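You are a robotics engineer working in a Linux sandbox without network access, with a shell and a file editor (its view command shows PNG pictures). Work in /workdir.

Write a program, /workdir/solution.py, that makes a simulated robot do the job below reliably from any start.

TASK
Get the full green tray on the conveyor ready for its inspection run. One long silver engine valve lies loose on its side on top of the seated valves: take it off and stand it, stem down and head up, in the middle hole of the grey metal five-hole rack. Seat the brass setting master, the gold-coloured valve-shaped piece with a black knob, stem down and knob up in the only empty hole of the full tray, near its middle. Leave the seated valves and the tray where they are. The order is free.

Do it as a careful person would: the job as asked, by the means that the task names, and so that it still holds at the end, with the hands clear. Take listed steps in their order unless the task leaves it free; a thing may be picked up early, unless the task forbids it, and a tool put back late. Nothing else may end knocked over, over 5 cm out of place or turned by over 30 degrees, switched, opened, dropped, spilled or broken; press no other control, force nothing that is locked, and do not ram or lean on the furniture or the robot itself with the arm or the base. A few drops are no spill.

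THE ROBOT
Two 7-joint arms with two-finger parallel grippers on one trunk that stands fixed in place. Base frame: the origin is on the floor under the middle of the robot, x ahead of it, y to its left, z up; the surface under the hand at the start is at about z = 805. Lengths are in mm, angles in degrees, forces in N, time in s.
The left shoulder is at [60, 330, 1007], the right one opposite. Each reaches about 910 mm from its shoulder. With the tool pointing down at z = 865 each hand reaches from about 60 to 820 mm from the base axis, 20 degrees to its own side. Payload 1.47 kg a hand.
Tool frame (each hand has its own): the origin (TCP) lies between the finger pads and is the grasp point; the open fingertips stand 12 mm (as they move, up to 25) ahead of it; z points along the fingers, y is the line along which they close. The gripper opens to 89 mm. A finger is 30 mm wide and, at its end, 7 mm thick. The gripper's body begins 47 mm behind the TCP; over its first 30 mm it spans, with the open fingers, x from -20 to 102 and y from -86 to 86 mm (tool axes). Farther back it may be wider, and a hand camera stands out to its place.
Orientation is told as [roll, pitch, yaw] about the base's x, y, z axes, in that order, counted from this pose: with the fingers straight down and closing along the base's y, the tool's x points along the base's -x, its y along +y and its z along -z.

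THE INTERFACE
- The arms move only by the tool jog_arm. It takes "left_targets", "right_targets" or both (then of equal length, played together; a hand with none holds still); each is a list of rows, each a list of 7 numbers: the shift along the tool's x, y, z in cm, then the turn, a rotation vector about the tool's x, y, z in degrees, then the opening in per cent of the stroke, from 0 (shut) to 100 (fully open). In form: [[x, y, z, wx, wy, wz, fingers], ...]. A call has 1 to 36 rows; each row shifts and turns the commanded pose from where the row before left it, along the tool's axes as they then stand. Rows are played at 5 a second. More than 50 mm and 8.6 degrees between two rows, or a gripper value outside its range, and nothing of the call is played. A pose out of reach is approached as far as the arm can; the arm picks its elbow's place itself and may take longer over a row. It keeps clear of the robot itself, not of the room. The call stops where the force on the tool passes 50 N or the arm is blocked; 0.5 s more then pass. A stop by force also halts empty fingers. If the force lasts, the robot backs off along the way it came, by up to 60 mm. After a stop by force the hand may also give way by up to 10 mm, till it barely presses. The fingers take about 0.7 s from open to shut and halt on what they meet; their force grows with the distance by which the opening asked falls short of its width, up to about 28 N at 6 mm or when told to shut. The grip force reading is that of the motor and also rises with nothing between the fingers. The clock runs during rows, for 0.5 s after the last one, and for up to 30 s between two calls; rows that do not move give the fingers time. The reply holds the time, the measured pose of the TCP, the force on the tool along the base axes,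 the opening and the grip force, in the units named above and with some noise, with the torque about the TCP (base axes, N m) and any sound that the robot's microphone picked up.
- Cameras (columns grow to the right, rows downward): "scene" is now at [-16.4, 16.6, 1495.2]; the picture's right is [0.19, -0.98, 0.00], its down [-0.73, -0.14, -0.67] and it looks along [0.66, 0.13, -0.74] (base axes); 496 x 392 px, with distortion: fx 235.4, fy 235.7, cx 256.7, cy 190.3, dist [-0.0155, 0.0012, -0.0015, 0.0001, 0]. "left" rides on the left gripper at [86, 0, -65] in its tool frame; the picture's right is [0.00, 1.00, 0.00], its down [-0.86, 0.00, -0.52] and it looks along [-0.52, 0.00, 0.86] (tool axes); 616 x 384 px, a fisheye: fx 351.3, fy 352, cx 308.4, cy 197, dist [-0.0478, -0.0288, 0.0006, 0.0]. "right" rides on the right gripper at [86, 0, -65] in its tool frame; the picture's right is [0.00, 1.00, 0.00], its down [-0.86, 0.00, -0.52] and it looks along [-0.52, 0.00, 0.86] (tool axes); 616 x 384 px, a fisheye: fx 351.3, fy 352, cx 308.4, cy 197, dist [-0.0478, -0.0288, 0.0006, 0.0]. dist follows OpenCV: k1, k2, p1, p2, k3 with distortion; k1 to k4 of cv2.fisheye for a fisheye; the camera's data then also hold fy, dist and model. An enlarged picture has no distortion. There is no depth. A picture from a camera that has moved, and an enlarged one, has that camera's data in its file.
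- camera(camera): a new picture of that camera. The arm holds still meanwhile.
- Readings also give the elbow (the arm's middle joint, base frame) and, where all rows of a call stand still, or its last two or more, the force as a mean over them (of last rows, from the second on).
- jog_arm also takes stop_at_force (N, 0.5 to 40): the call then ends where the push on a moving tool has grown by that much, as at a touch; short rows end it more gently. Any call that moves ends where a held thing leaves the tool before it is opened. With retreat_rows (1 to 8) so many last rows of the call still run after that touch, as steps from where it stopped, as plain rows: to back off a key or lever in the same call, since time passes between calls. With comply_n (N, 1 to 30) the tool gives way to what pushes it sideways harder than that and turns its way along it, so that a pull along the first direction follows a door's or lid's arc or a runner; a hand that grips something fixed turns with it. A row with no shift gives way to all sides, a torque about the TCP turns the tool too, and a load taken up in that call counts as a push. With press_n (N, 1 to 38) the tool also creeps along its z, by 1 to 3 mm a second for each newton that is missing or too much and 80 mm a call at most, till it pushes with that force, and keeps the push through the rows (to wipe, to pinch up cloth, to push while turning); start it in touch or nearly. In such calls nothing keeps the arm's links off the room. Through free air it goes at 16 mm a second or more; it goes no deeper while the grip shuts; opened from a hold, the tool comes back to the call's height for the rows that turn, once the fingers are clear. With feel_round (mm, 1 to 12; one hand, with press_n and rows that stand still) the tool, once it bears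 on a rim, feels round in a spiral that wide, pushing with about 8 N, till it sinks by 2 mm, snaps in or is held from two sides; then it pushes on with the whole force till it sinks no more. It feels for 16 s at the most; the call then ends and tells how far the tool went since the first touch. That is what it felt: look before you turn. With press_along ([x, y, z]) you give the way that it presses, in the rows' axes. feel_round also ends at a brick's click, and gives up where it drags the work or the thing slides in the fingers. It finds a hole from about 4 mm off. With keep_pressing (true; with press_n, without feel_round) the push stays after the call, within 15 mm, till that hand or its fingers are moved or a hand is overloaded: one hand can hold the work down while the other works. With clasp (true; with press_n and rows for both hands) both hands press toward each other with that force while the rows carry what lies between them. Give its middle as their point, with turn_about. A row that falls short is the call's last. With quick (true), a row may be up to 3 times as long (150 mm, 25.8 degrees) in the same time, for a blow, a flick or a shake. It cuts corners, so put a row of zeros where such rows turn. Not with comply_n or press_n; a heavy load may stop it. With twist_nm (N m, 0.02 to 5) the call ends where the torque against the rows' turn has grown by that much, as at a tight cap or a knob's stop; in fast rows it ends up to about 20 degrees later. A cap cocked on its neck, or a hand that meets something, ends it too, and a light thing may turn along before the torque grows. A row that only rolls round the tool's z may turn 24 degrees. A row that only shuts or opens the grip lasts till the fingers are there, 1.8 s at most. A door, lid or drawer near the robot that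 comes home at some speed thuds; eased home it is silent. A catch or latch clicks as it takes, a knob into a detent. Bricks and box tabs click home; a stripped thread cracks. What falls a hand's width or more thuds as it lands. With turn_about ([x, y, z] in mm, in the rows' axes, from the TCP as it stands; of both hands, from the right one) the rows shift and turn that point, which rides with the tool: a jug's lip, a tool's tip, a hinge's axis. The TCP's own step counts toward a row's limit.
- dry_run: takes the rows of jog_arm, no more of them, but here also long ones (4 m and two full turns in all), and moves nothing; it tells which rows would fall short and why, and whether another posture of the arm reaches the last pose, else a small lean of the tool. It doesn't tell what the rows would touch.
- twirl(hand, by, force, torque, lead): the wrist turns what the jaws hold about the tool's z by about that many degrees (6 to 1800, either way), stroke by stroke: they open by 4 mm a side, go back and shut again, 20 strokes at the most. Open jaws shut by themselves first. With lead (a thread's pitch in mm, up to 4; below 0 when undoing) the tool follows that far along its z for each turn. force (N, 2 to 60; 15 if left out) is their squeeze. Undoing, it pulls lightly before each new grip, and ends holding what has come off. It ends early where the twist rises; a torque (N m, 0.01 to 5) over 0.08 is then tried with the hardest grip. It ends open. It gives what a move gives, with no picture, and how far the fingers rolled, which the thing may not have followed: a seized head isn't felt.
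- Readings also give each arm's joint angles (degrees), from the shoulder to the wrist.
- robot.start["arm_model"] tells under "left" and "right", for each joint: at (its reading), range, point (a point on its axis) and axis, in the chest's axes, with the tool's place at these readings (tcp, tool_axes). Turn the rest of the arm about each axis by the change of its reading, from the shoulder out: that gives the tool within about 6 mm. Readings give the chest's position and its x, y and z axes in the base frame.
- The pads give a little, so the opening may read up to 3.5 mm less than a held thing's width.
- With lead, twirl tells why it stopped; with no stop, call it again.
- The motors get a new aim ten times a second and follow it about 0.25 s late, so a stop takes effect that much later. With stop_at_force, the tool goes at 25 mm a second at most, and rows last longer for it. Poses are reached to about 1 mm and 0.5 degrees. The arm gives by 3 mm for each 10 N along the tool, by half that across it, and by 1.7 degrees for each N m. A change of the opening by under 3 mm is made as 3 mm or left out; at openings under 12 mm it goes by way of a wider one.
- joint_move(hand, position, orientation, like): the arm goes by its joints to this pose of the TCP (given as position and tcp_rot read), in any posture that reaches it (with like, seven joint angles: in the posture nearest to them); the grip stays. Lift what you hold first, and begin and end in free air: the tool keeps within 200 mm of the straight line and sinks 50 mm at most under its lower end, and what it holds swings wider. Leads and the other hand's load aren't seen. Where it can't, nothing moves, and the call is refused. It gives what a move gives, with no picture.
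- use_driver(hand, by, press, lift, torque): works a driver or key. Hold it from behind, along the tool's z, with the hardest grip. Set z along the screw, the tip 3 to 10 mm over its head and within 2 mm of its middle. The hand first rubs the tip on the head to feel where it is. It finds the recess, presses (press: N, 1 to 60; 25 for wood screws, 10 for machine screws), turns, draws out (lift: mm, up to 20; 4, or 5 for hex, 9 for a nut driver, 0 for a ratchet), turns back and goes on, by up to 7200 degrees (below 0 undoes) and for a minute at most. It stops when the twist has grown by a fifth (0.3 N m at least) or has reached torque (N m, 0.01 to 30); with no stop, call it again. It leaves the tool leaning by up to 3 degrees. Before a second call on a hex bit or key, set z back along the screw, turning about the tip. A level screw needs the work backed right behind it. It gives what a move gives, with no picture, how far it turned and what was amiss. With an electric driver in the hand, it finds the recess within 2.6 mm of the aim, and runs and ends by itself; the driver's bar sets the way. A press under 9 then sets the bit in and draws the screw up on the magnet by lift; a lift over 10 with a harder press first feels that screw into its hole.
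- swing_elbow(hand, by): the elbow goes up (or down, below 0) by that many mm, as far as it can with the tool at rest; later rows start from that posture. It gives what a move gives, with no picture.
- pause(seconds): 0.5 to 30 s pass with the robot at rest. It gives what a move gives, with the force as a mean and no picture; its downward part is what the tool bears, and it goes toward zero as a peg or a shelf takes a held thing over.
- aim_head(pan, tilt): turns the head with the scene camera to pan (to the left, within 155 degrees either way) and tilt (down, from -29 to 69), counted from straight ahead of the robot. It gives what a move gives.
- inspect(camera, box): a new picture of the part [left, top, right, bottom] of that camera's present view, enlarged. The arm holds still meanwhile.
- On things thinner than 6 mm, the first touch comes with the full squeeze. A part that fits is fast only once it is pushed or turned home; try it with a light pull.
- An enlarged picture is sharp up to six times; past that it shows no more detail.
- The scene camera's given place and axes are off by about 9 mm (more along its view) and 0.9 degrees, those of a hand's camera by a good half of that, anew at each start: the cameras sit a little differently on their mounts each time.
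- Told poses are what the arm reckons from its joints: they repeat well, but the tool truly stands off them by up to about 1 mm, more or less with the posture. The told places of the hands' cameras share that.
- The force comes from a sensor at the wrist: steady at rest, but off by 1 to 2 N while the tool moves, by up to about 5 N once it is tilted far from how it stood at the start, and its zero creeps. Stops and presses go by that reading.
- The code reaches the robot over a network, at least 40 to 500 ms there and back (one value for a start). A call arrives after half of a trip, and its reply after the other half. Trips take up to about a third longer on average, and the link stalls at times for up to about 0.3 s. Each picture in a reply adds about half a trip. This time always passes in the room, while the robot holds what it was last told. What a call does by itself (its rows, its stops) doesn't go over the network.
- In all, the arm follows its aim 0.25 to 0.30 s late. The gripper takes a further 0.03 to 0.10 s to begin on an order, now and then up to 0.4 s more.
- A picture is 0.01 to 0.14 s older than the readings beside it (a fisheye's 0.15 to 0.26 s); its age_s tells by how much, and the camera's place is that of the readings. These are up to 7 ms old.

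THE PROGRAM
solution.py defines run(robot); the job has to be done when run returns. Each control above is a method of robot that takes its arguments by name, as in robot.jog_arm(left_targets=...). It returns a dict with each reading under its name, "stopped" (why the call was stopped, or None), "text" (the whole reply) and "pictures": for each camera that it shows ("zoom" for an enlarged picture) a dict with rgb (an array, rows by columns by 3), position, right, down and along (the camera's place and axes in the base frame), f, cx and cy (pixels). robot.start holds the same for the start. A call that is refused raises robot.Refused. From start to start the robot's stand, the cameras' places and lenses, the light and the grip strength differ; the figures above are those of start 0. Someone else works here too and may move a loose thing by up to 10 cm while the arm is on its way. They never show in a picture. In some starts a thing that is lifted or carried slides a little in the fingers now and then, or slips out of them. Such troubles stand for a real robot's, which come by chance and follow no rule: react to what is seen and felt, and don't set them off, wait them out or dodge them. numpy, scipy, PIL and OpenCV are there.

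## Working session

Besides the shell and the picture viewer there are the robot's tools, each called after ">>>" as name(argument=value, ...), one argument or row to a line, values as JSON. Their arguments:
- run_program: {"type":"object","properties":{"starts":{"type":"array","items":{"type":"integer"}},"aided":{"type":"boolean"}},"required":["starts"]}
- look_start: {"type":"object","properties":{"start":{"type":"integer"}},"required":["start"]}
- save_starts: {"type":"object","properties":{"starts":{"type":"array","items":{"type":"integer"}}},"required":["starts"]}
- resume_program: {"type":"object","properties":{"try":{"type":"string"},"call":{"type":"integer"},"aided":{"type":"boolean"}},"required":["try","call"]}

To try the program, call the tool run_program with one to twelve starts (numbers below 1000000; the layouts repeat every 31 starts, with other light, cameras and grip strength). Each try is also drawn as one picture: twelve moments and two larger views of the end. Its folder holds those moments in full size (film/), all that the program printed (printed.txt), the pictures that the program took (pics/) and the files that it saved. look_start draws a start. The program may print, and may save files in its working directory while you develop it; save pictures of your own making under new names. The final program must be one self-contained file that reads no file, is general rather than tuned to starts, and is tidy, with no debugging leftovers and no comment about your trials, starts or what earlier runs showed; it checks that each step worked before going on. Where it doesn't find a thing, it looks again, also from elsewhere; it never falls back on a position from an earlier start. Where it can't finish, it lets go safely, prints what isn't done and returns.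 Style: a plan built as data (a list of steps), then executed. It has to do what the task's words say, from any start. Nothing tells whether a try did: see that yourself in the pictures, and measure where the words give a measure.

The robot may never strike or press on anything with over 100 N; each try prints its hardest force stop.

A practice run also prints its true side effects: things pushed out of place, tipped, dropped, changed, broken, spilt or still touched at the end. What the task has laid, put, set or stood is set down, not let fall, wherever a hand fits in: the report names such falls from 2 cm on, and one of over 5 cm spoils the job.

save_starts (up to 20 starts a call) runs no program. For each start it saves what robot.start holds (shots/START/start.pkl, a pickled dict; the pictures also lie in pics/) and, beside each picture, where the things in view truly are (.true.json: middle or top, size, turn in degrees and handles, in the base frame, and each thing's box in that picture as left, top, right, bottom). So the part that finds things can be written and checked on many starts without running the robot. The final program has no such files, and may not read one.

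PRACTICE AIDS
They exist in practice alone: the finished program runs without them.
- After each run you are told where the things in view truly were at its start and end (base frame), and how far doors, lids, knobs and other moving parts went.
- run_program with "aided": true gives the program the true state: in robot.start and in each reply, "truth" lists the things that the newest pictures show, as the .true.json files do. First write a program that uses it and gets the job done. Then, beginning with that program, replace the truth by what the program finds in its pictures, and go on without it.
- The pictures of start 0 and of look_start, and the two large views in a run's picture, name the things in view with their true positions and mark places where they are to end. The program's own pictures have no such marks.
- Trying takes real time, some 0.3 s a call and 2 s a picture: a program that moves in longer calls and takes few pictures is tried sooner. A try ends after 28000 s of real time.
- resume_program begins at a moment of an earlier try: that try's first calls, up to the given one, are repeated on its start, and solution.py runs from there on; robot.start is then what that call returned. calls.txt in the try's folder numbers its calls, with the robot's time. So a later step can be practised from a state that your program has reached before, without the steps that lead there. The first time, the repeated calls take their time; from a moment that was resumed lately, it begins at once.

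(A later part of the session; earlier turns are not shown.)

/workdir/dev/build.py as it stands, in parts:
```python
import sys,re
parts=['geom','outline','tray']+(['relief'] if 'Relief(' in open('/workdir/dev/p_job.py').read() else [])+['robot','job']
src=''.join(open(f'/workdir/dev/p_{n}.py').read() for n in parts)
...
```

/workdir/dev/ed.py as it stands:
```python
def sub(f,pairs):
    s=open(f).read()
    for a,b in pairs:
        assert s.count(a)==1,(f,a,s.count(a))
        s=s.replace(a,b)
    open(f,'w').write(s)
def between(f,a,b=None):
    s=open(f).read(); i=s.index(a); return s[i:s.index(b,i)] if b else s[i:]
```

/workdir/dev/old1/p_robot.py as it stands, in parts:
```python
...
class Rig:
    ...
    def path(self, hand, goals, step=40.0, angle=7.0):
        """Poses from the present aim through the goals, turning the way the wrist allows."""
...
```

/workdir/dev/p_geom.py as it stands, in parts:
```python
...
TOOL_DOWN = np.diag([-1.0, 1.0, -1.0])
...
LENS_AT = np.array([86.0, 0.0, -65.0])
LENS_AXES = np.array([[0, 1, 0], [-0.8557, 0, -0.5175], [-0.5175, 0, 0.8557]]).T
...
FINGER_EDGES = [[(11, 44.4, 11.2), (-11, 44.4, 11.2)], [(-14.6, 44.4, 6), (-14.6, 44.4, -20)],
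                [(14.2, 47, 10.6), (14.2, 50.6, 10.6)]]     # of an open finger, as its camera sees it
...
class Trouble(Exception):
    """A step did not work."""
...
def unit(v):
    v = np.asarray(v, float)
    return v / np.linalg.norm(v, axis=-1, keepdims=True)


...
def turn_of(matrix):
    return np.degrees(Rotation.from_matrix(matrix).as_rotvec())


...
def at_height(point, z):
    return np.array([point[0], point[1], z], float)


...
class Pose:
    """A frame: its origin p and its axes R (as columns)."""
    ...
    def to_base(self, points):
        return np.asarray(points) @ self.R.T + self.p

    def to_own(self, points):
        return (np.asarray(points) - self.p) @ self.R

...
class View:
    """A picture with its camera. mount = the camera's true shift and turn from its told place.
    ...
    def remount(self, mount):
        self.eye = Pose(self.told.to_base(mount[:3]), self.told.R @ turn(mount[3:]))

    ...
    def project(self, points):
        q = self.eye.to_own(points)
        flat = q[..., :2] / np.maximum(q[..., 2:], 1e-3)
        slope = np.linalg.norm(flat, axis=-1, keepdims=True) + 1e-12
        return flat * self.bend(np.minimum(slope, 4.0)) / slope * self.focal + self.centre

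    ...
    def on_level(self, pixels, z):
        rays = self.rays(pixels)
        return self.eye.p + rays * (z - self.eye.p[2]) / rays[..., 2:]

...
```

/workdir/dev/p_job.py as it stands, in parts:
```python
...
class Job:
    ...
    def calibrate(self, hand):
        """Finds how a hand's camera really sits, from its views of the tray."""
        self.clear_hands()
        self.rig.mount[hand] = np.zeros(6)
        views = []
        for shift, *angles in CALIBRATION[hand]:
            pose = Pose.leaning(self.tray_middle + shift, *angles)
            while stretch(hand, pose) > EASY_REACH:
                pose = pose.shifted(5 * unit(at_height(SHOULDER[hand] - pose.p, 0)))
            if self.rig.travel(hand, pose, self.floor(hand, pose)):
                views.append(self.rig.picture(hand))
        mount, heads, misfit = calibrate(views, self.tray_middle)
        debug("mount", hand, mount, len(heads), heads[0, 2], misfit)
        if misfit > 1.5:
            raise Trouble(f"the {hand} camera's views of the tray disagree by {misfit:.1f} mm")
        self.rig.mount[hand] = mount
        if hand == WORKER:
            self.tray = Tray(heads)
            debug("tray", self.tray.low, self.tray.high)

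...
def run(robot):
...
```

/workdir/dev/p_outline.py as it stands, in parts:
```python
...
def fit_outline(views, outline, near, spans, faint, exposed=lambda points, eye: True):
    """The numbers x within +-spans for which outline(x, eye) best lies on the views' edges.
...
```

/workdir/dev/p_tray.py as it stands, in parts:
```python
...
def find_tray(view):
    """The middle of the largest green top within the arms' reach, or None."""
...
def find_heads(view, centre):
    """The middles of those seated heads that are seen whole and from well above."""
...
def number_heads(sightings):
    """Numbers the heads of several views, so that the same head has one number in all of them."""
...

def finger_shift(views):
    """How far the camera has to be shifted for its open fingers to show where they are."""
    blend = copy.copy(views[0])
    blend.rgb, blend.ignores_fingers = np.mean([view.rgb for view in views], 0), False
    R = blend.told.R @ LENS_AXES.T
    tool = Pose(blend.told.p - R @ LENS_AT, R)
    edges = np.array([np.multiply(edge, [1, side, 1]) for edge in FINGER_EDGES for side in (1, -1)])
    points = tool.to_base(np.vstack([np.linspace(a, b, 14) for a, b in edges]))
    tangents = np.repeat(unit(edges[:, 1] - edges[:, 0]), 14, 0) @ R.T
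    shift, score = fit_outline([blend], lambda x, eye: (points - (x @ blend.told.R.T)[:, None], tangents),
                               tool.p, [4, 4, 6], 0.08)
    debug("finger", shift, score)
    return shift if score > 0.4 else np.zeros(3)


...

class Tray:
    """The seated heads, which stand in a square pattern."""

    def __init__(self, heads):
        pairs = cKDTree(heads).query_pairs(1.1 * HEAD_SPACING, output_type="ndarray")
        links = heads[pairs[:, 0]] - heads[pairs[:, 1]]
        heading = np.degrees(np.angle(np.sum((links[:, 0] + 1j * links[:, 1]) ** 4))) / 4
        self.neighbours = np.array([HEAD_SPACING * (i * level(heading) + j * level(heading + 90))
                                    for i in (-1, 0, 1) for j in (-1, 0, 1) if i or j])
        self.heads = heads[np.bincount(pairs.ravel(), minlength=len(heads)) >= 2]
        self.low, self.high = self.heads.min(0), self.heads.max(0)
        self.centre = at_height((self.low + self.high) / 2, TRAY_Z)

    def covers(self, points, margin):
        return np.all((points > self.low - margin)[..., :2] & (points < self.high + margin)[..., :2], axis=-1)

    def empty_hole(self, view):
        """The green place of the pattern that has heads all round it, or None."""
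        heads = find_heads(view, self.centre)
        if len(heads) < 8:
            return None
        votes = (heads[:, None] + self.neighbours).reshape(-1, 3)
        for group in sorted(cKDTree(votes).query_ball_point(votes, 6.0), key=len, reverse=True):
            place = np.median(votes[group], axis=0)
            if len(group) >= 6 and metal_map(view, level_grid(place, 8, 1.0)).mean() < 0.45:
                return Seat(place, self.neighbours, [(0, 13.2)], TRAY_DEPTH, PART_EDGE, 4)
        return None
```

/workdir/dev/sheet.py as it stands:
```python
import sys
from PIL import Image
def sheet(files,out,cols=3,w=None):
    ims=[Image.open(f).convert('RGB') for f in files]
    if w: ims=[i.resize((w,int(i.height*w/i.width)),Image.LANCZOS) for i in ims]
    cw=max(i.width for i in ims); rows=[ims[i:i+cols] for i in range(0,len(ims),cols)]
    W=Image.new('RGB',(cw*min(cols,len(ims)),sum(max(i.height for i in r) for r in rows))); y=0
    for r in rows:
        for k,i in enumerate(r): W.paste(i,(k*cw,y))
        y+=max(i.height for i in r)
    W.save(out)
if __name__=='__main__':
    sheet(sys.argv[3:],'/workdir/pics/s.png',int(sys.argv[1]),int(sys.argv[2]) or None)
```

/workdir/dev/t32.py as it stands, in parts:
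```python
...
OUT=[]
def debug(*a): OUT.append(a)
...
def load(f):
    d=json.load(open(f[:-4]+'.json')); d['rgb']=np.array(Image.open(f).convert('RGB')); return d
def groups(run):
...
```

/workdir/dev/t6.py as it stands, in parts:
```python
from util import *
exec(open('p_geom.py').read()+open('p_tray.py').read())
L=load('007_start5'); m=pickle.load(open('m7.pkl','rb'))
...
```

View /workdir/pics/s.png

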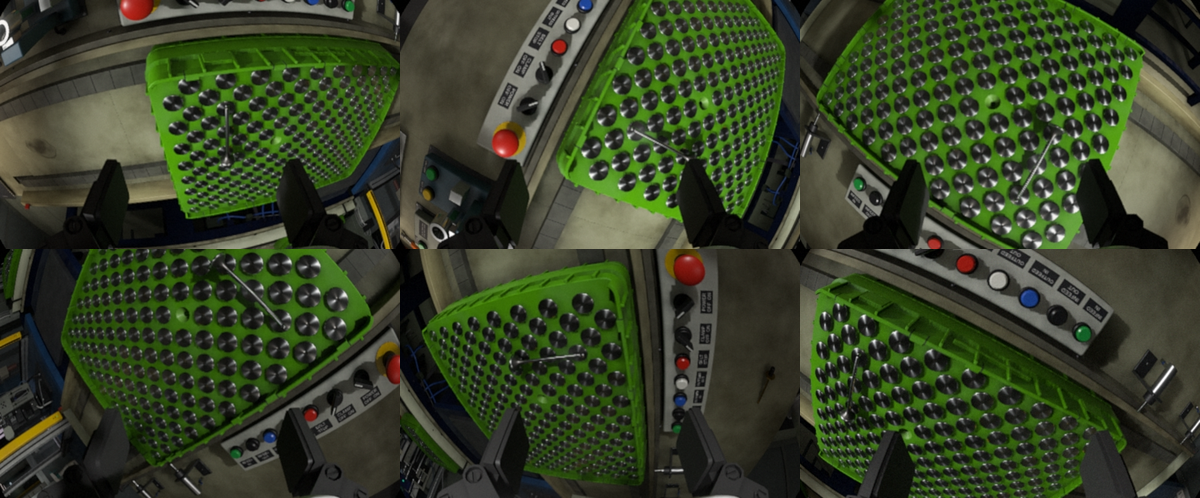

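```bash
cd /workdir/dev; nproc; python3 - <<'E'
from ed import *
old=between('p_tray.py','def finger_shift(views):','class Tray:')
new='''def finger_shift(views, spans):
    """How far the camera has to be shifted for its open fingers to show where they are; and how well they do."""
    blend = copy.copy(views[0])
    blend.rgb, blend.ignores_fingers, blend.fields = np.mean([view.rgb for view in views], 0), False, {}
    R = blend.told.R @ LENS_AXES.T
    tool = Pose(blend.told.p - R @ LENS_AT, R)
    edges = np.array([np.multiply(edge, [1, side, 1]) for edge in FINGER_EDGES for side in (1, -1)])
    points = tool.to_base(np.vstack([np.linspace(a, b, 14) for a, b in edges]))
    tangents = np.repeat(unit(edges[:, 1] - edges[:, 0]), 14, 0) @ R.T
    shift, score = fit_outline([blend], lambda x, eye: (points - (x @ blend.told.R.T)[:, None], tangents),
                               tool.p, spans, 0.08)
    debug("finger", shift, score)
    return shift * (score > 0.4), score


def calibrate(views, centre):
    """Finds a hand camera's mount from its views of the tray and of its own fingers.

    Returns the mount and the seated heads' places. The heads all look alike, so the views may be laid
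    together a whole row off; then the fit begins anew from another guess."""
    seen = [(view, view.project(find_heads(view, centre))) for view in views]
    seen = sorted([pair for pair in seen if len(pair[1]) >= 8], key=lambda pair: -len(pair[1]))
    if len(seen) < 3:
        raise Trouble("too few views show the seated valves")

    def sightings(x):
        for view in views:
            view.remount(x[:6])
        return [view.on_level(pixels, x[6]) for view, pixels in seen]

    def scatter(x):
        points = np.vstack(sightings(x))
        heads = np.column_stack([np.bincount(numbers, axis) / np.bincount(numbers) for axis in points.T])
        return (points - heads[numbers])[:, :2], heads

    for tilt in sorted(product((0, 1, -1, 2, -2), repeat=2), key=np.linalg.norm):
        x = np.r_[0.0, 0, 0, tilt, 0, centre[2]]
        for slack, spans in ((3.0, [15, 15, 18]), (3.0, [4, 4, 6]), (0.05, [4, 4, 6])):
            sightings(x)
            shift, finger_fit = finger_shift(views, spans)
            x[:3] += shift
            numbers, guess = number_heads(sightings(x)), np.r_[x[:3], 0, 0, 0, centre[2]]
            leeway = np.array([slack, slack, slack, 0.15, 0.15, 0.15, 1.0])
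            x = optimize.least_squares(lambda x: np.r_[scatter(x)[0].ravel(), (x - guess) / leeway],
                                       x, loss="soft_l1", f_scale=1.5).x
        misfit, heads = scatter(x)
        misfit = np.median(np.linalg.norm(misfit, axis=1))
        debug("fit", tilt, x, misfit)
        if misfit < 0.9 and abs(x[6] - centre[2]) < 7 and np.abs(x[:3]).max() < 20:
            return x[:6] + np.r_[finger_shift(views, [4, 4, 6])[0], 0, 0, 0], heads
    raise Trouble("the camera's views of the tray disagree")


'''
sub('p_tray.py',[(old,new)])
sub('p_job.py',[('''        mount, heads, misfit = calibrate(views, self.tray_middle)
        debug("mount", hand, mount, len(heads), heads[0, 2], misfit)
        if misfit > 1.5:
            raise Trouble(f"the {hand} camera's views of the tray disagree by {misfit:.1f} mm")
        self.rig.mount[hand] = mount
''','''        self.rig.mount[hand], heads = calibrate(views, self.tray_middle)
        debug("mount", hand, self.rig.mount[hand], len(heads), heads[0, 2])
''')])
E
cat > t33.py <<'E'
import os
os.environ['OMP_NUM_THREADS']=os.environ['OPENBLAS_NUM_THREADS']='1'
import t32; from t32 import *
from multiprocessing import Pool
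cv2.setNumThreads(1)
def one(run):
    scene,gs=groups(run); mid=find_tray(View(load(scene))); out=[]
    for g in gs:
        OUT.clear(); views=[View(load(f)) for f in g]
        try: m,h=calibrate(views,mid)
        except Trouble as e: out.append(f'{run[14:]} {os.path.basename(g[0])} FAIL {e}'); continue
        fits=[o for o in OUT if o[0]=='fit']; fg=[o for o in OUT if o[0]=='finger']
        out.append(f'{run[14:]} {os.path.basename(g[0])[:5]} {m} z {h[0,2]:.1f} mis {fits[-1][3]:.2f} n{len(fits)} f {fg[0][2]:.2f} {fg[-1][2]:.2f} last {np.abs(fg[-1][1]).max():.1f}')
    return out
if __name__=='__main__':
    runs=[r for p in sys.argv[1:] for r in sorted(glob.glob(f'/workdir/runs/{p}*'))]
    for o in Pool(4).imap(one,runs): print('\n'.join(o))
E
time python3 t33.py 027 022
```

```text
2
027_start107 014_r [ -2.58   4.73 -10.57  -0.44   0.46   0.07] z 927.8 mis 0.19 n1 f 0.76 0.77 last 0.2
027_start107 043_r [ -2.53   4.69 -10.62  -0.47   0.45   0.1 ] z 928.0 mis 0.19 n1 f 0.76 0.78 last 0.3
027_start107 072_l [ 1.37 -2.62  8.21 -0.06  0.31  0.16] z 926.7 mis 0.23 n1 f 0.64 0.71 last 0.2
027_start108 014_r [ 2.75  1.73 -4.57  0.14  0.65 -0.02] z 927.8 mis 0.26 n1 f 0.73 0.74 last 0.1
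027_start108 043_l [ 0.09 -4.12  8.    0.02  0.08 -0.63] z 926.6 mis 0.18 n1 f 0.53 0.74 last 0.2
027_start109 014_r [-3.62  3.96  1.01  0.06  0.14 -0.42] z 927.8 mis 0.27 n1 f 0.64 0.74 last 0.1
027_start109 043_l [ 0.68  4.53  5.11  0.07  0.47 -0.2 ] z 926.7 mis 0.18 n1 f 0.70 0.71 last 0.2
027_start110 014_r [-1.31 -3.1   0.23 -0.52 -0.11 -0.45] z 928.6 mis 0.20 n1 f 0.63 0.75 last 0.1
027_start110 043_l [ 4.46  1.13  1.23 -0.1  -0.   -0.62] z 926.5 mis 0.23 n1 f 0.54 0.70 last 0.1
027_start111 014_r [ 1.01 -2.39  7.04  0.01 -0.06 -0.23] z 927.8 mis 0.18 n1 f 0.59 0.69 last 0.1
027_start111 043_l [ 0.9   2.26 -1.68  0.42  0.6   0.26] z 925.8 mis 0.23 n1 f 0.62 0.67 last 0.3
027_start112 014_r [-7.52  2.16  4.98 -0.24 -0.28  0.13] z 927.5 mis 0.22 n1 f 0.76 0.76 last 0.1
027_start112 043_r [-7.61  2.11  4.98 -0.25 -0.25  0.14] z 928.0 mis 0.21 n1 f 0.76 0.77 last 0.1
027_start112 072_l [-1.22 -1.94  7.27  0.74  0.47 -0.02] z 925.8 mis 0.22 n1 f 0.66 0.72 last 0.4
027_start113 014_r [ 4.12 -1.11  8.71 -0.16 -0.17 -0.43] z 928.4 mis 0.15 n1 f 0.59 0.75 last 0.1
027_start113 043_l [ 4.64  5.52 -4.24  0.16  0.22  0.41] z 926.6 mis 0.31 n1 f 0.59 0.69 last 0.3
027_start113 072_l [ 4.69  5.51 -4.22  0.16  0.21  0.45] z 926.6 mis 0.21 n1 f 0.59 0.70 last 0.2
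027_start113 101_l [ 4.66  5.5  -4.21  0.16  0.22  0.43] z 926.8 mis 0.25 n1 f 0.61 0.70 last 0.3
027_start114 014_r [ 0.03  4.18 -4.37  0.2   0.51  0.23] z 928.2 mis 0.22 n1 f 0.65 0.70 last 0.3
027_start114 043_l [ 5.12  1.93  0.67 -0.39 -0.11  0.25] z 925.1 mis 0.38 n1 f 0.69 0.72 last 0.3
027_start115 014_r [-1.15 -2.11  2.48 -0.15  0.17 -0.11] z 928.0 mis 0.21 n1 f 0.73 0.76 last 0.2
027_start115 043_l [-4.83  0.77  0.12  0.27 -0.11 -0.21] z 926.4 mis 0.22 n1 f 0.72 0.74 last 0.3
027_start116 014_r [ 1.23  2.38 -1.9  -0.03  0.2  -0.14] z 928.1 mis 0.18 n1 f 0.73 0.72 last 0.2
027_start116 043_l [ 2.14  0.09 -0.1   0.5   0.38 -0.35] z 926.5 mis 0.22 n1 f 0.64 0.65 last 0.4
027_start117 014_r [-0.83  1.37  4.62 -0.6   0.58  0.17] z 927.5 mis 0.17 n1 f 0.70 0.75 last 0.2
027_start117 043_l [-1.28 -1.87 -0.69 -0.49  0.29  0.13] z 926.6 mis 0.17 n1 f 0.72 0.73 last 0.2
027_start118 014_r [-3.98  1.01  8.23  0.39 -0.05  0.17] z 928.0 mis 0.23 n1 f 0.73 0.78 last 0.2
027_start118 043_l [ -5.99   5.6  -10.68  -0.32   0.39  -0.03] z 922.5 mis 0.40 n1 f 0.73 0.73 last 1.1
022_start101 014_r [-2.23 -1.86  0.56 -0.12  0.04  0.44] z 928.5 mis 0.25 n1 f 0.70 0.75 last 0.2
022_start101 043_l [-2.48  2.5   3.68  0.38 -0.05  0.01] z 926.9 mis 0.19 n1 f 0.74 0.74 last 0.3
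022_start102 014_r [-1.1   3.63  2.04  0.08  0.14  0.38] z 927.7 mis 0.26 n1 f 0.72 0.75 last 0.1
022_start102 043_l [-4.72 -1.37 -0.07  0.1  -0.66 -0.15] z 926.0 mis 0.18 n1 f 0.71 0.76 last 0.2
022_start103 014_r [-2.69  1.37 -4.06 -0.25 -0.1   0.22] z 928.9 mis 0.18 n1 f 0.74 0.75 last 0.1
022_start103 043_l [ 1.9  -0.36  6.3  -0.04  0.2  -0.31] z 925.9 mis 0.30 n1 f 0.71 0.73 last 0.3
022_start104 014_r [ 1.61 -3.4  -1.79 -0.49  0.04  0.09] z 928.0 mis 0.14 n1 f 0.75 0.75 last 0.1
022_start104 043_l [-0.33 -0.87  0.82  0.48  0.3  -0.12] z 927.0 mis 0.14 n1 f 0.67 0.70 last 0.3
022_start105 014_r [ 3.02 -2.24 -3.86  0.35  0.17  0.03] z 927.4 mis 0.24 n1 f 0.75 0.76 last 0.2
022_start105 043_l [-1.61  0.84 -5.5   0.45 -0.46 -0.01] z 926.5 mis 0.17 n1 f 0.73 0.74 last 0.3
022_start106 014_r [-4.01  1.35 -0.98  0.06 -0.22 -0.06] z 928.5 mis 0.18 n1 f 0.75 0.76 last 0.1
022_start106 043_l [ 0.4  -2.76 -5.95  0.39  0.76  0.15] z 925.9 mis 0.23 n1 f 0.67 0.75 last 0.4
real	0m44.028s
user	1m17.364s
sys	0m8.203s
```

```bash
cd /workdir/dev; cat > t34.py <<'E'
import t32; from t32 import *
import good_027 as G
run='/workdir/runs/027_start118'
scene,gs=groups(run); mid=find_tray(View(load(scene)))
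g=gs[1]
m,h,mis=G.calibrate([G.View(load(f)) for f in g],mid); print('old',m,h[0,2],mis)
views=[View(load(f)) for f in g]; OUT.clear(); m,h=calibrate(views,mid)
for o in OUT: print(o)
print([len(find_heads(v,mid)) for v in views])
E
python3 t34.py; ls ../runs/027_start118/pics/*.png | wc -l; ls ../runs/027_start118/film; grep -n "jog_arm" ../runs/027_start118/calls.txt | wc -l; sed -n 200,215p ../runs/027_start118/calls.txt
```

```text
old [ -5.98   5.61 -10.73  -0.32   0.39  -0.03] 922.491377951031 1.1418182147700962
('finger', array([ -5.07,   6.23, -10.97]), 0.7324662395526149)
('finger', array([-0.39, -4.91,  2.19]), 0.7298083036295766)
('finger', array([-0.39, -4.92,  2.22]), 0.729705895982445)
('fit', (0, 0), array([ -5.71,   6.72, -11.12,  -0.32,   0.39,  -0.03, 922.48]), np.float64(0.4018064699230747))
('finger', array([-0.28, -1.12,  0.44]), 0.7319665063725525)
[32, 40, 86, 36, 38]
233
00_0s.png
01_47s.png
02_107s.png
03_227s.png
04_404s.png
05_631s.png
06_924s.png
07_1186s.png
08_1478s.png
09_2026s.png
10_2492s.png
11_3025s.png
514
200 405.8 s jog_arm
201 407.0 s pause
202 407.2 s inspect
203 407.6 s dry_run
204 413.5 s jog_arm
205 414.7 s pause
206 414.9 s inspect
207 424.7 s dry_run
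208 427.9 s jog_arm
209 429.1 s pause
210 429.2 s camera
211 429.6 s dry_run
212 432.3 s jog_arm
213 433.5 s pause
214 433.7 s camera
215 434.0 s dry_run
```

View /workdir/runs/027_start118/film.png

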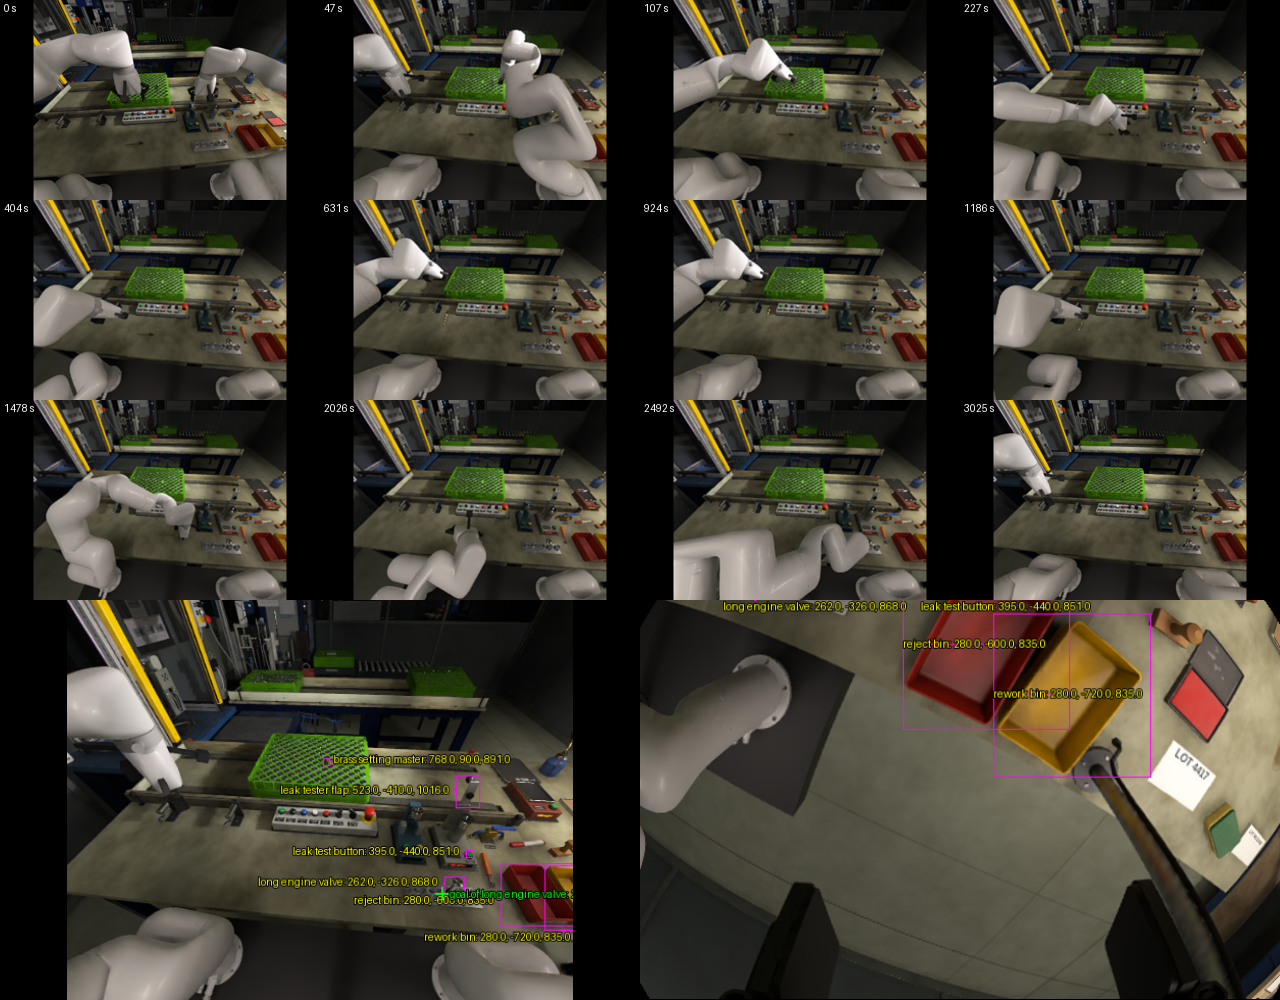

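```bash
cd /workdir/dev; cat > t35.py <<'E'
import t32; from t32 import *
ims=[]
for run,k in (('027_start118',1),('027_start110',1)):
    scene,gs=groups('/workdir/runs/'+run); mid=find_tray(View(load(scene)))
    views=[View(load(f)) for f in gs[k]]; OUT.clear(); m,h=calibrate(views,mid)
    print(json.load(open(gs[k][0][:-4]+'.json')))
    img=np.mean([v.rgb for v in views],0); img=np.clip(255*(img/120)**0.6,0,255).astype(np.uint8)
    S=3; big=cv2.resize(img,None,fx=S,fy=S,interpolation=cv2.INTER_CUBIC)
    v=views[0]; R=v.told.R@LENS_AXES.T; tool=Pose(v.told.p-R@LENS_AT,R)
    for mm,col in ((m,(255,0,0)),(m+[0.1,6,-2.6,0,0,0],(0,255,255)))[:2 if '118' in run else 1]:
        v.remount(mm)
        for e in FINGER_EDGES:
            for s in (1,-1):
                for p in v.project(tool.to_base(np.linspace(*np.multiply(e,[1,s,1]),8))):
                    cv2.circle(big,tuple(np.round((p+.5)*S-.5).astype(int)),1,col,-1)
    ims.append(np.hstack([big[190*S:,60*S:240*S],big[190*S:,390*S:570*S]]))
Image.fromarray(np.vstack(ims)).save('/workdir/pics/s.png')
E
python3 t35.py
```

```text
{'position': [481.2, 104.8, 1151.1], 'right': [-0.5033, 0.8641, 0.0074], 'down': [0.7416, 0.4275, 0.517], 'along': [0.4436, 0.2657, -0.856], 'f': 351.3, 'cx': 308.4, 'cy': 197.0, 'fy': 352.0, 'dist': [-0.0478, -0.0288, 0.0006, 0.0], 'model': 'fisheye', 'age_s': 0.226}
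{'position': [499.8, 101.7, 1154.3], 'right': [-0.4989, 0.8667, 0.001], 'down': [0.7432, 0.4272, 0.5148], 'along': [0.4458, 0.2576, -0.8572], 'f': 351.3, 'cx': 308.4, 'cy': 197.0, 'fy': 352.0, 'dist': [-0.0478, -0.0288, 0.0006, 0.0], 'model': 'fisheye', 'age_s': 0.223}
```

View /workdir/pics/s.png

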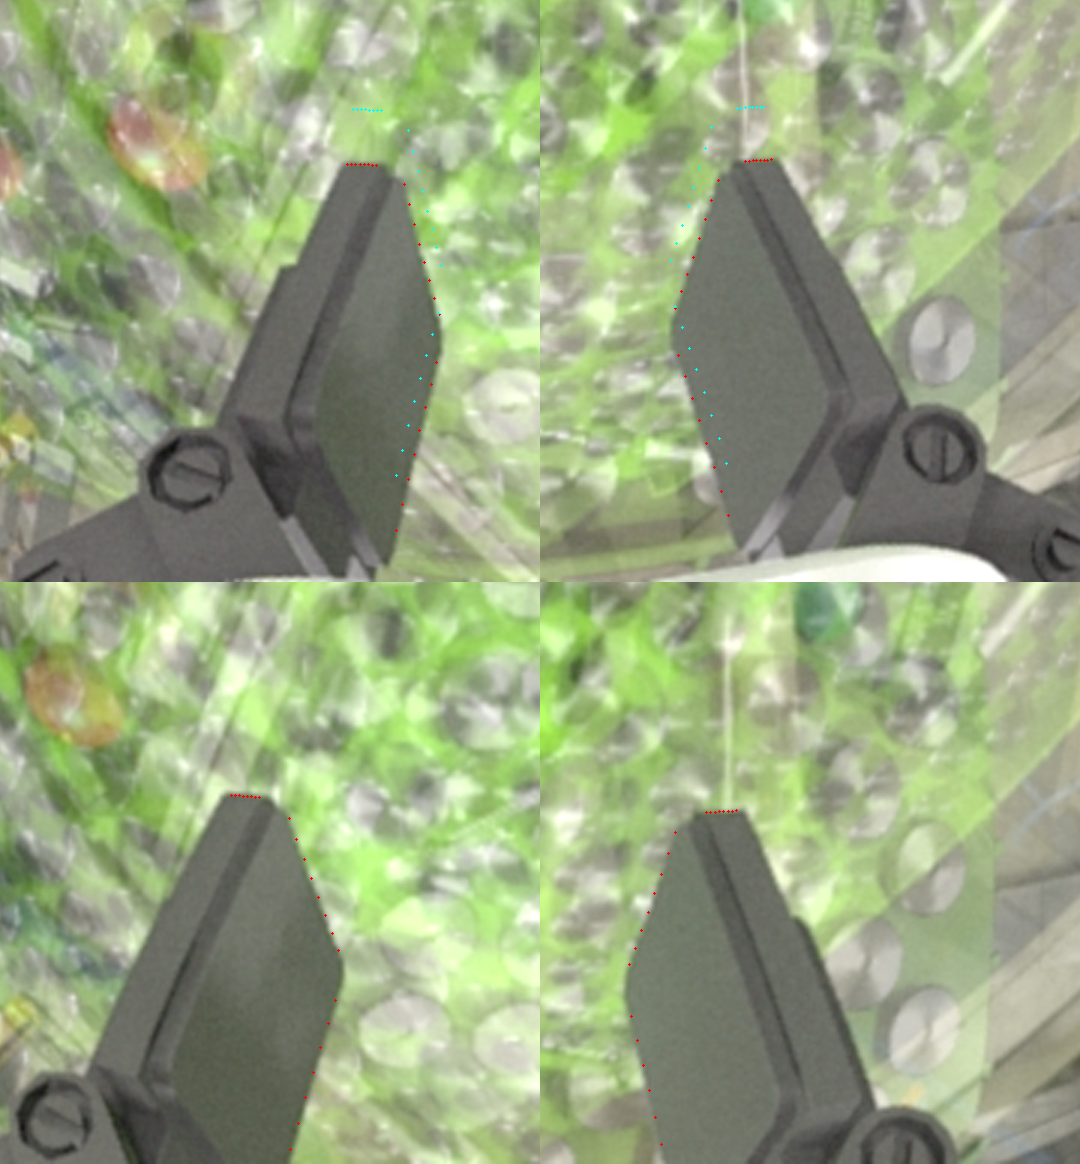

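```bash
cd /workdir/dev; cat > t36.py <<'E'
import t32; from t32 import *
for run,k in (('027_start118',1),('027_start114',1),('027_start110',1)):
    scene,gs=groups('/workdir/runs/'+run); mid=find_tray(View(load(scene)))
    views=[View(load(f)) for f in gs[k]]
    px=[v.project(find_heads(v,mid)) for v in views]
    OUT.clear(); m,h=calibrate(views,mid)
    print(run,m,h[0,2])
    for z in (h[0,2],926.5):
      for v,p in zip(views,px):
        v.remount(m); q=v.on_level(p,z)[:,:2]
        # truth lattice of this layout: x=629+23.4i , y=88.3+23.4j, i+j even
        best=None
        ij=np.round((q-[768.6,88.3])@np.array([[1,1],[1,-1]])/2/23.4)
        t=ij@np.array([[1,1],[1,-1]])*23.4+[768.6,88.3]
        d=q-t
        print('   z',round(z,1),len(q),'mean',d.mean(0),'sd',d.std(0),'eye',v.eye.p, 'mid',q.mean(0))
E
python3 t36.py
```

```text
027_start118 [ -5.99   5.6  -10.68  -0.32   0.39  -0.03] 922.4801299266569
   z 922.5 36 mean [2.23 1.13] sd [0.77 1.78] eye [ 483.63   99.19 1163.09] mid [684.38 121.28]
   z 922.5 40 mean [3.73 1.32] sd [0.36 1.21] eye [ 577.45  123.39 1146.57] mid [720.26 215.39]
   z 922.5 83 mean [5.83 1.83] sd [0.62 2.41] eye [ 689.53  110.22 1185.03] mid [806.01 139.18]
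   z 922.5 39 mean [4.46 0.88] sd [0.43 1.48] eye [ 662.59  141.47 1145.91] mid [782.66  49.58]
   z 922.5 39 mean [1.86 1.62] sd [0.52 1.27] eye [ 528.12  175.02 1141.32] mid [704.46 135.52]
   z 926.5 36 mean [-1.12  0.76] sd [0.61 0.45] eye [ 483.63   99.19 1163.09] mid [681.03 120.91]
   z 926.5 40 mean [ 1.17 -0.33] sd [1.04 0.43] eye [ 577.45  123.39 1146.57] mid [717.7  213.74]
   z 926.5 83 mean [4.05 1.38] sd [0.68 0.63] eye [ 689.53  110.22 1185.03] mid [804.22 138.74]
   z 926.5 39 mean [2.3  2.54] sd [1.03 0.37] eye [ 662.59  141.47 1145.91] mid [780.5   51.24]
   z 926.5 39 mean [-1.38  2.35] sd [0.74 0.32] eye [ 528.12  175.02 1141.32] mid [701.22 136.25]
027_start114 [ 5.12  1.93  0.67 -0.39 -0.11  0.25] 925.1302541447121
   z 925.1 36 mean [0.09 1.76] sd [0.93 0.77] eye [ 490.88  127.53 1152.25] mid [676.39 136.86]
   z 925.1 37 mean [-0.18  2.71] sd [0.32 0.34] eye [ 578.65  144.05 1134.17] mid [717.83 235.21]
   z 925.1 85 mean [-0.44  2.57] sd [0.64 0.82] eye [ 699.18  113.99 1174.57] mid [805.33 146.2 ]
   z 925.1 42 mean [-0.73  1.45] sd [0.44 0.57] eye [ 682.54  147.56 1142.43] mid [780.68  65.8 ]
   z 925.1 45 mean [-0.15  1.12] sd [0.45 0.99] eye [ 551.28  191.13 1135.83] mid [718.53 149.74]
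   z 926.5 36 mean [-1.03  1.7 ] sd [1.08 0.27] eye [ 490.88  127.53 1152.25] mid [675.27 136.8 ]
   z 926.5 37 mean [-1.09  2.12] sd [0.65 0.4 ] eye [ 578.65  144.05 1134.17] mid [716.92 234.61]
   z 926.5 85 mean [-1.02  2.39] sd [0.8 0.6] eye [ 699.18  113.99 1174.57] mid [804.74 146.03]
   z 926.5 42 mean [-1.35  1.97] sd [0.76 0.71] eye [ 682.54  147.56 1142.43] mid [780.06  66.31]
   z 926.5 45 mean [-1.24  1.39] sd [0.73 0.58] eye [ 551.28  191.13 1135.83] mid [717.44 150.01]
027_start110 [ 4.46  1.13  1.23 -0.1  -0.   -0.62] 926.4528759426838
   z 926.5 33 mean [-0.08 -0.63] sd [0.36 0.61] eye [ 498.97  106.36 1153.83] mid [682.72  95.47]
   z 926.5 40 mean [ 0.17 -0.01] sd [0.34 0.28] eye [ 588.68  125.33 1133.37] mid [716.7  217.57]
   z 926.5 80 mean [-0.3  -0.32] sd [0.37 0.77] eye [ 709.     95.15 1175.01] mid [808.95 142.09]
   z 926.5 34 mean [-0.37 -1.44] sd [0.24 0.46] eye [ 690.99  128.98 1140.93] mid [786.81  47.63]
   z 926.5 40 mean [-0.08 -0.85] sd [0.26 0.73] eye [ 560.38  172.44 1135.82] mid [711.77 131.32]
   z 926.5 33 mean [-0.11 -0.63] sd [0.37 0.59] eye [ 498.97  106.36 1153.83] mid [682.69  95.47]
   z 926.5 40 mean [ 0.14 -0.03] sd [0.35 0.27] eye [ 588.68  125.33 1133.37] mid [716.67 217.55]
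   z 926.5 80 mean [-0.32 -0.33] sd [0.38 0.75] eye [ 709.     95.15 1175.01] mid [808.94 142.08]
   z 926.5 34 mean [-0.39 -1.42] sd [0.26 0.45] eye [ 690.99  128.98 1140.93] mid [786.79  47.65]
   z 926.5 40 mean [-0.11 -0.84] sd [0.27 0.72] eye [ 560.38  172.44 1135.82] mid [711.74 131.33]
```

```bash
cd /workdir/dev; cat > t37.py <<'E'
import t32; from t32 import *
for run,k in (('027_start118',1),('027_start118',0),('027_start114',1),('027_start110',1),('027_start107',0),('027_start107',2),('027_start113',1),('027_start111',1)):
    scene,gs=groups('/workdir/runs/'+run); mid=find_tray(View(load(scene)))
    views=[View(load(f)) for f in gs[k]]
    px=[v.project(find_heads(v,mid)) for v in views]
    OUT.clear(); m,h=calibrate(views,mid)
    B=np.array([[1,1],[1,-1]]); T=[]
    for v,p in zip(views,px):
        v.remount(m); q=v.on_level(p,927)[:,:2]
        T.append(np.round((q-[768.6,88.3])@B/2/23.4)@B*23.4+[768.6,88.3])
    def res(x):
        out=[]
        for v,p,t in zip(views,px,T):
            v.remount(x[:6]); out.append(v.on_level(p,x[6])[:,:2]-t-x[7:9])
        return np.vstack(out).ravel()
    r=optimize.least_squares(res,np.r_[m,927,0,0],loss='soft_l1',f_scale=.5)
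    print(run,k,'finger',m,'\n      lattice',r.x,'rms %.2f'%np.sqrt(np.mean(r.fun**2)))
E
python3 t37.py; cd ../runs/027_start118/pics; ls *.png | sed -n 28,60p | tr '\n' ' '
```

```text
027_start118 1 finger [ -5.99   5.6  -10.68  -0.32   0.39  -0.03] 
      lattice [ -5.8   12.64 -13.62   0.46   0.38  -0.   929.49   0.22   1.2 ] rms 0.44
027_start118 0 finger [-3.98  1.01  8.23  0.39 -0.05  0.17] 
      lattice [ -3.67   1.48   7.65   0.47  -0.08   0.05 928.58  -0.04   0.68] rms 0.42
027_start114 1 finger [ 5.12  1.93  0.67 -0.39 -0.11  0.25] 
      lattice [  5.27   1.97  -0.42  -0.41  -0.1    0.44 926.86  -1.04   1.87] rms 0.57
027_start110 1 finger [ 4.46  1.13  1.23 -0.1  -0.   -0.62] 
      lattice [  4.57   1.1    0.43  -0.12   0.01  -0.69 927.81  -0.83  -0.58] rms 0.45
027_start107 0 finger [ -2.58   4.73 -10.57  -0.44   0.46   0.07] 
      lattice [ -2.86   4.5  -11.21  -0.49   0.55   0.08 927.61  -0.05   0.57] rms 0.36
027_start107 2 finger [ 1.37 -2.62  8.21 -0.06  0.31  0.16] 
      lattice [  1.47  -2.7    6.78  -0.2    0.32   0.17 929.7    0.55   0.97] rms 0.45
027_start113 1 finger [ 4.64  5.52 -4.24  0.16  0.22  0.41] 
      lattice [  4.69   5.82  -5.75   0.17   0.26   0.45 929.2   -0.7    2.17] rms 0.49
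027_start111 1 finger [ 0.9   2.26 -1.68  0.42  0.6   0.26] 
      lattice [  0.91   2.94  -3.29   0.49   0.66   0.24 928.87  -1.02   1.32] rms 0.42
1038_zoom.png 1042_zoom.png 1046_left.png 104_left.png 1050_left.png 1054_left.png 1058_left.png 1063_left.png 1067_zoom.png 1084_zoom.png 1088_zoom.png 1092_zoom.png 1096_left.png 109_left.png 1100_left.png 1104_left.png 1108_left.png 1112_left.png 1117_zoom.png 1134_zoom.png 1138_zoom.png 113_left.png 1142_zoom.png 1146_left.png 1150_left.png 1154_left.png 1158_left.png 1162_left.png 1166_zoom.png 1184_zoom.png 1188_zoom.png 1192_zoom.png 1196_left.png 
```

```bash
cd /workdir/dev; cat > t38.py <<'E'
import t32; from t32 import *
run='/workdir/runs/027_start118'
scene,gs=groups(run); mid=find_tray(View(load(scene)))
fs=sorted(glob.glob(run+'/pics/*_left.png'),key=lambda f:int(os.path.basename(f).split('_')[0]))
B=np.array([[1,1],[1,-1]])
A=np.array([ -5.99,5.6,-10.68,-0.32,0.39,-0.03]); L=np.array([-5.8,12.64,-13.62,0.46,0.38,0])
for f in fs[:16]+fs[-3:]:
    out=[]
    v=View(load(f),A); s,sc=finger_shift([v],[8,8,8])
    for m,z in ((A,926.5),(L,929.5)):
        v=View(load(f),m); h=find_heads(v,at_height(mid,z))[:,:2]
        if len(h)<8: continue
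        d=h-(np.round((h-[768.6,88.3])@B/2/23.4)@B*23.4+[768.6,88.3]); out.append((len(h),d.mean(0),d.std(0)))
    print(os.path.basename(f),v.told.p,'finger',s,round(sc,2),*[f'{a} {b} {c}' for a,b,c in out])
E
python3 t38.py; python3 sheet.py 2 0 ../runs/027_start118/pics/000_left.png ../runs/027_start110/pics/000_left.png
```

```text
000_left.png [ 284.6  116.5 1219.5] finger [0.15 0.12 0.45] 0.8
043_left.png [ 481.2  104.8 1151.1] finger [0.33 0.08 0.13] 0.58 35 [-1.13  0.77] [0.61 0.45] 35 [0.41 1.19] [0.57 0.28]
048_left.png [ 575.9  123.3 1133.2] finger [-0.01  0.23  0.26] 0.62 39 [ 1.11 -0.31] [1.05 0.45] 42 [0.33 1.3 ] [0.5  0.17]
053_left.png [ 697.5  104.2 1176. ] finger [-0.01  0.27 -0.09] 0.69 85 [4.01 1.37] [0.67 0.61] 84 [0.19 1.06] [0.36 0.56]
058_left.png [ 673.3  138.8 1138.2] finger [ 0.06 -0.19 -0.05] 0.74 36 [2.37 2.54] [1.01 0.31] 38 [0.25 1.07] [0.35 0.31]
063_left.png [ 535.5  177.8 1130.4] finger [ 0.   -0.24  0.04] 0.74 39 [-1.3   2.32] [0.74 0.35] 37 [0.06 1.36] [0.41 0.4 ]
100_left.png [ 324.7   26.8 1155.2] finger [ 0.06  0.   -0.42] 0.74
104_left.png [ 499.4   -9.2 1190.1] finger [-0.01  0.06 -0.26] 0.58 23 [ 2.28 -1.15] [0.86 0.28] 23 [0.32 0.85] [0.3  0.25]
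109_left.png [ 499.8  135.7 1189.7] finger [-0.1   0.08 -0.57] 0.64 18 [ 2.71 -0.02] [0.65 0.22] 18 [0.65 1.55] [0.34 0.34]
113_left.png [ 501.6  281.9 1189.8] finger [-0.    0.05 -0.25] 0.79 8 [3.73 2.08] [0.45 0.26] 8 [1.51 1.29] [0.34 0.71]
246_left.png [ 318.   185.6 1133.7] finger [ 0.06  0.02 -0.28] 0.79
250_left.png [ 437.9  180.4 1107.5] finger [ 0.07  0.05 -0.34] 0.6
254_left.png [ 312.8  298.8 1111.9] finger [ 0.08  0.1  -0.32] 0.79
259_left.png [ 198.1  188.  1111.1] finger [-0.04 -0.06 -0.18] 0.85
263_left.png [ 317.6   62.7 1108.7] finger [ 0.02 -0.04 -0.29] 0.84
298_left.png [ 440.3  348.1 1132.5] finger [ 0.01  0.06 -0.24] 0.86
1254_left.png [ 339.4  307.2 1110.5] finger [-0.05 -0.06 -0.96] 0.76
1258_left.png [ 219.6  189.1 1110.3] finger [-0.06 -0.09 -1.05] 0.87
1262_left.png [ 342.    64.4 1110. ] finger [-0.04 -0.08 -1.16] 0.85
```

View /workdir/pics/s.png

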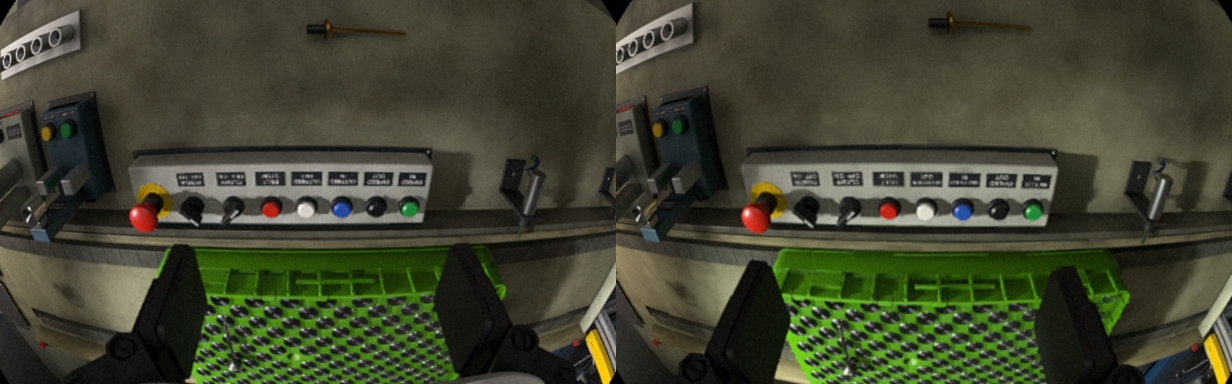

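>>> save_starts(
  starts=[118,110,107],
)

```text
shots/118: start.pkl, pics/000_scene.true.json, pics/000_right.true.json, pics/000_left.true.json
shots/110: start.pkl, pics/000_scene.true.json, pics/000_right.true.json, pics/000_left.true.json
shots/107: start.pkl, pics/000_scene.true.json, pics/000_right.true.json, pics/000_left.true.json
```

```bash
cd /workdir/dev; cat > t39.py <<'E'
import t32; from t32 import *
import pickle
for f in sorted(glob.glob('/workdir/shots/*/start.pkl'),key=lambda f:int(f.split('/')[-2])):
    s=pickle.load(open(f,'rb')); out=[]
    for hand in ('left','right'):
        R=Rotation.from_euler('xyz',s[hand+'_tcp_rot'],degrees=True).as_matrix()@TOOL_DOWN
        tool=Pose(s[hand+'_position'],R); v=View(s['pictures'][hand])
        out+= [tool.to_own(v.told.p).round(1), turn_of((tool.R@LENS_AXES).T@v.told.R).round(1), s[hand+'_opening']]
    print(f.split('/')[-2],*out)
E
python3 t39.py | tail -8;  python3 t39.py | wc -l
```

```text
26 [ 85.9   0.6 -65.1] [0. 0. 0.] 88.7 [ 86.7   0.2 -64.5] [-0. -0. -0.] 88.7
27 [ 85.7   0.4 -64.9] [ 0.1 -0.1  0. ] 88.8 [ 86.3  -0.1 -64.8] [-0.  -0.1 -0. ] 88.8
28 [ 85.3  -0.6 -65.1] [-0.1 -0.   0. ] 88.8 [ 86.1   0.5 -65.1] [-0.  0.  0.] 88.8
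29 [ 87.   -0.9 -64.6] [-0.1  0.  -0. ] 88.9 [ 86.2  -0.2 -65.2] [-0.  0.  0.] 88.9
30 [ 86.9  -0.6 -64.9] [ 0.1 -0.  -0.1] 88.7 [ 86.2  -0.2 -64.8] [ 0.1  0.  -0.1] 88.7
107 [ 85.9   0.7 -64.7] [-0.1  0.1 -0. ] 88.9 [ 86.5   0.4 -64.7] [-0.   0.  -0.1] 88.9
110 [ 86.7  -1.1 -65.2] [0. 0. 0.] 88.8 [ 86.   -0.2 -64.6] [ 0.  -0.1  0. ] 88.8
118 [ 89.3   0.6 -61.8] [0.  0.  0.1] 88.9 [ 86.5   0.1 -65.2] [0.  0.  0.1] 88.9
34
```

```bash
cd /workdir/dev; python3 t39.py | awk '{print}' | cut -c1-110 | head -26 | awk 'NR%2' ; cat > t40.py <<'E'
import t32; from t32 import *
import pickle
for run in ('026_start2','026_start4','026_start8','024_start9'):
    out={'left':[],'right':[]}
    for f in sorted(glob.glob(f'/workdir/runs/{run}/log*.pkl'))[:40]:
        d=pickle.load(open(f,'rb')); s=d['reading']; hand=d['camera']
        if hand=='scene' or d['kind']=='zoom': continue
        R=Rotation.from_euler('xyz',s[hand+'_tcp_rot'],degrees=True).as_matrix()@TOOL_DOWN
        out[hand].append(Pose(s[hand+'_position'],R).to_own(d['pic']['position']))
    print(run,[(np.mean(o,0),np.std(o,0),len(o)) for o in out.values()])
E
python3 t40.py; grep -n "LENS_AT" p_*.py
```

```text
0 [ 87.1   0.8 -64.7] [ 0.  0. -0.] 88.8 [ 86.6  -0.1 -64.9] [-0.  0. -0.] 88.8
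2 [ 85.9   1.1 -64.9] [-0.1  0.1  0. ] 88.8 [ 86.5  -0.4 -64.9] [-0.1  0.1  0. ] 88.8
4 [ 85.6  -1.1 -65. ] [ 0.1 -0.   0.1] 88.8 [ 86.1   0.4 -65.1] [ 0. -0. -0.] 88.8
6 [ 86.   -0.9 -65. ] [-0.  -0.   0.1] 88.9 [ 86.1   0.3 -65.1] [-0.1 -0.1  0. ] 88.9
8 [ 86.8  -0.8 -65.2] [ 0.1 -0.   0.1] 88.8 [ 86.1  -0.2 -65.2] [0. 0. 0.] 88.8
10 [ 85.5   0.6 -64.9] [ 0.   0.  -0.1] 88.7 [ 86.6   0.3 -64.7] [ 0.   0.  -0.1] 88.7
12 [ 85.5   0.8 -64.9] [ 0.2 -0.   0.1] 88.8 [ 86.7   0.3 -64.9] [ 0.1 -0.   0.1] 88.8
14 [ 85.8   0.8 -65.1] [-0.   0.   0.1] 88.8 [ 86.8  -0.1 -64.9] [0.  0.  0.1] 88.8
16 [ 86.1   0.7 -64.9] [-0.  0. -0.] 88.7 [ 86.6  -0.1 -64.7] [-0.1  0.   0. ] 88.7
18 [ 86.2   0.8 -64.8] [ 0.1 -0.1 -0. ] 88.9 [ 86.7  -0.1 -64.9] [ 0.  -0.1 -0. ] 88.9
20 [ 87.4   0.1 -65. ] [0.1 0.1 0. ] 88.7 [ 86.5  -0.5 -65.1] [0.  0.1 0. ] 88.7
22 [ 86.    0.8 -65.1] [ 0.2 -0.   0.1] 88.9 [ 86.7   0.1 -65.1] [ 0.2 -0.1  0.1] 88.9
24 [ 87.3  -0.3 -64.6] [ 0.  0. -0.] 88.9 [ 86.3  -0.5 -64.5] [ 0.1 -0.  -0. ] 88.9
026_start2 [(array([ 86.32,  -0.36, -64.92]), array([0.61, 0.73, 0.26]), 9), (array([ 86.33,   0.02, -65.04]), array([0.18, 0.17, 0.06]), 6)]
026_start4 [(array([ 86.52,   0.16, -64.56]), array([0.68, 0.61, 0.24]), 9), (array([ 86.44,  -0.08, -64.83]), array([0.21, 0.19, 0.15]), 9)]
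026_start8 [(array([ 86.33,   0.53, -64.89]), array([0.38, 0.64, 0.33]), 12), (array([ 86.44,  -0.06, -64.9 ]), array([0.31, 0.28, 0.18]), 6)]
024_start9 [(array([ 85.82,  -0.15, -65.31]), array([0.52, 0.52, 0.22]), 14), (array([ 86.39,  -0.  , -65.03]), array([0.23, 0.24, 0.16]), 6)]
p_geom.py:25:LENS_AT = np.array([86.0, 0.0, -65.0])
p_job.py:189:        nearer = np.sign((self.rig.pose(hand).to_base(LENS_AT) - target) @ level(bearing + 90)) or 1
p_robot.py:40:    return Pose(eye - R @ LENS_AT, R)
p_robot.py:195:        wide = View(dict(self.robot.start["pictures"][hand], position=tool.to_base(LENS_AT),
p_tray.py:61:    tool = Pose(blend.told.p - R @ LENS_AT, R)
```

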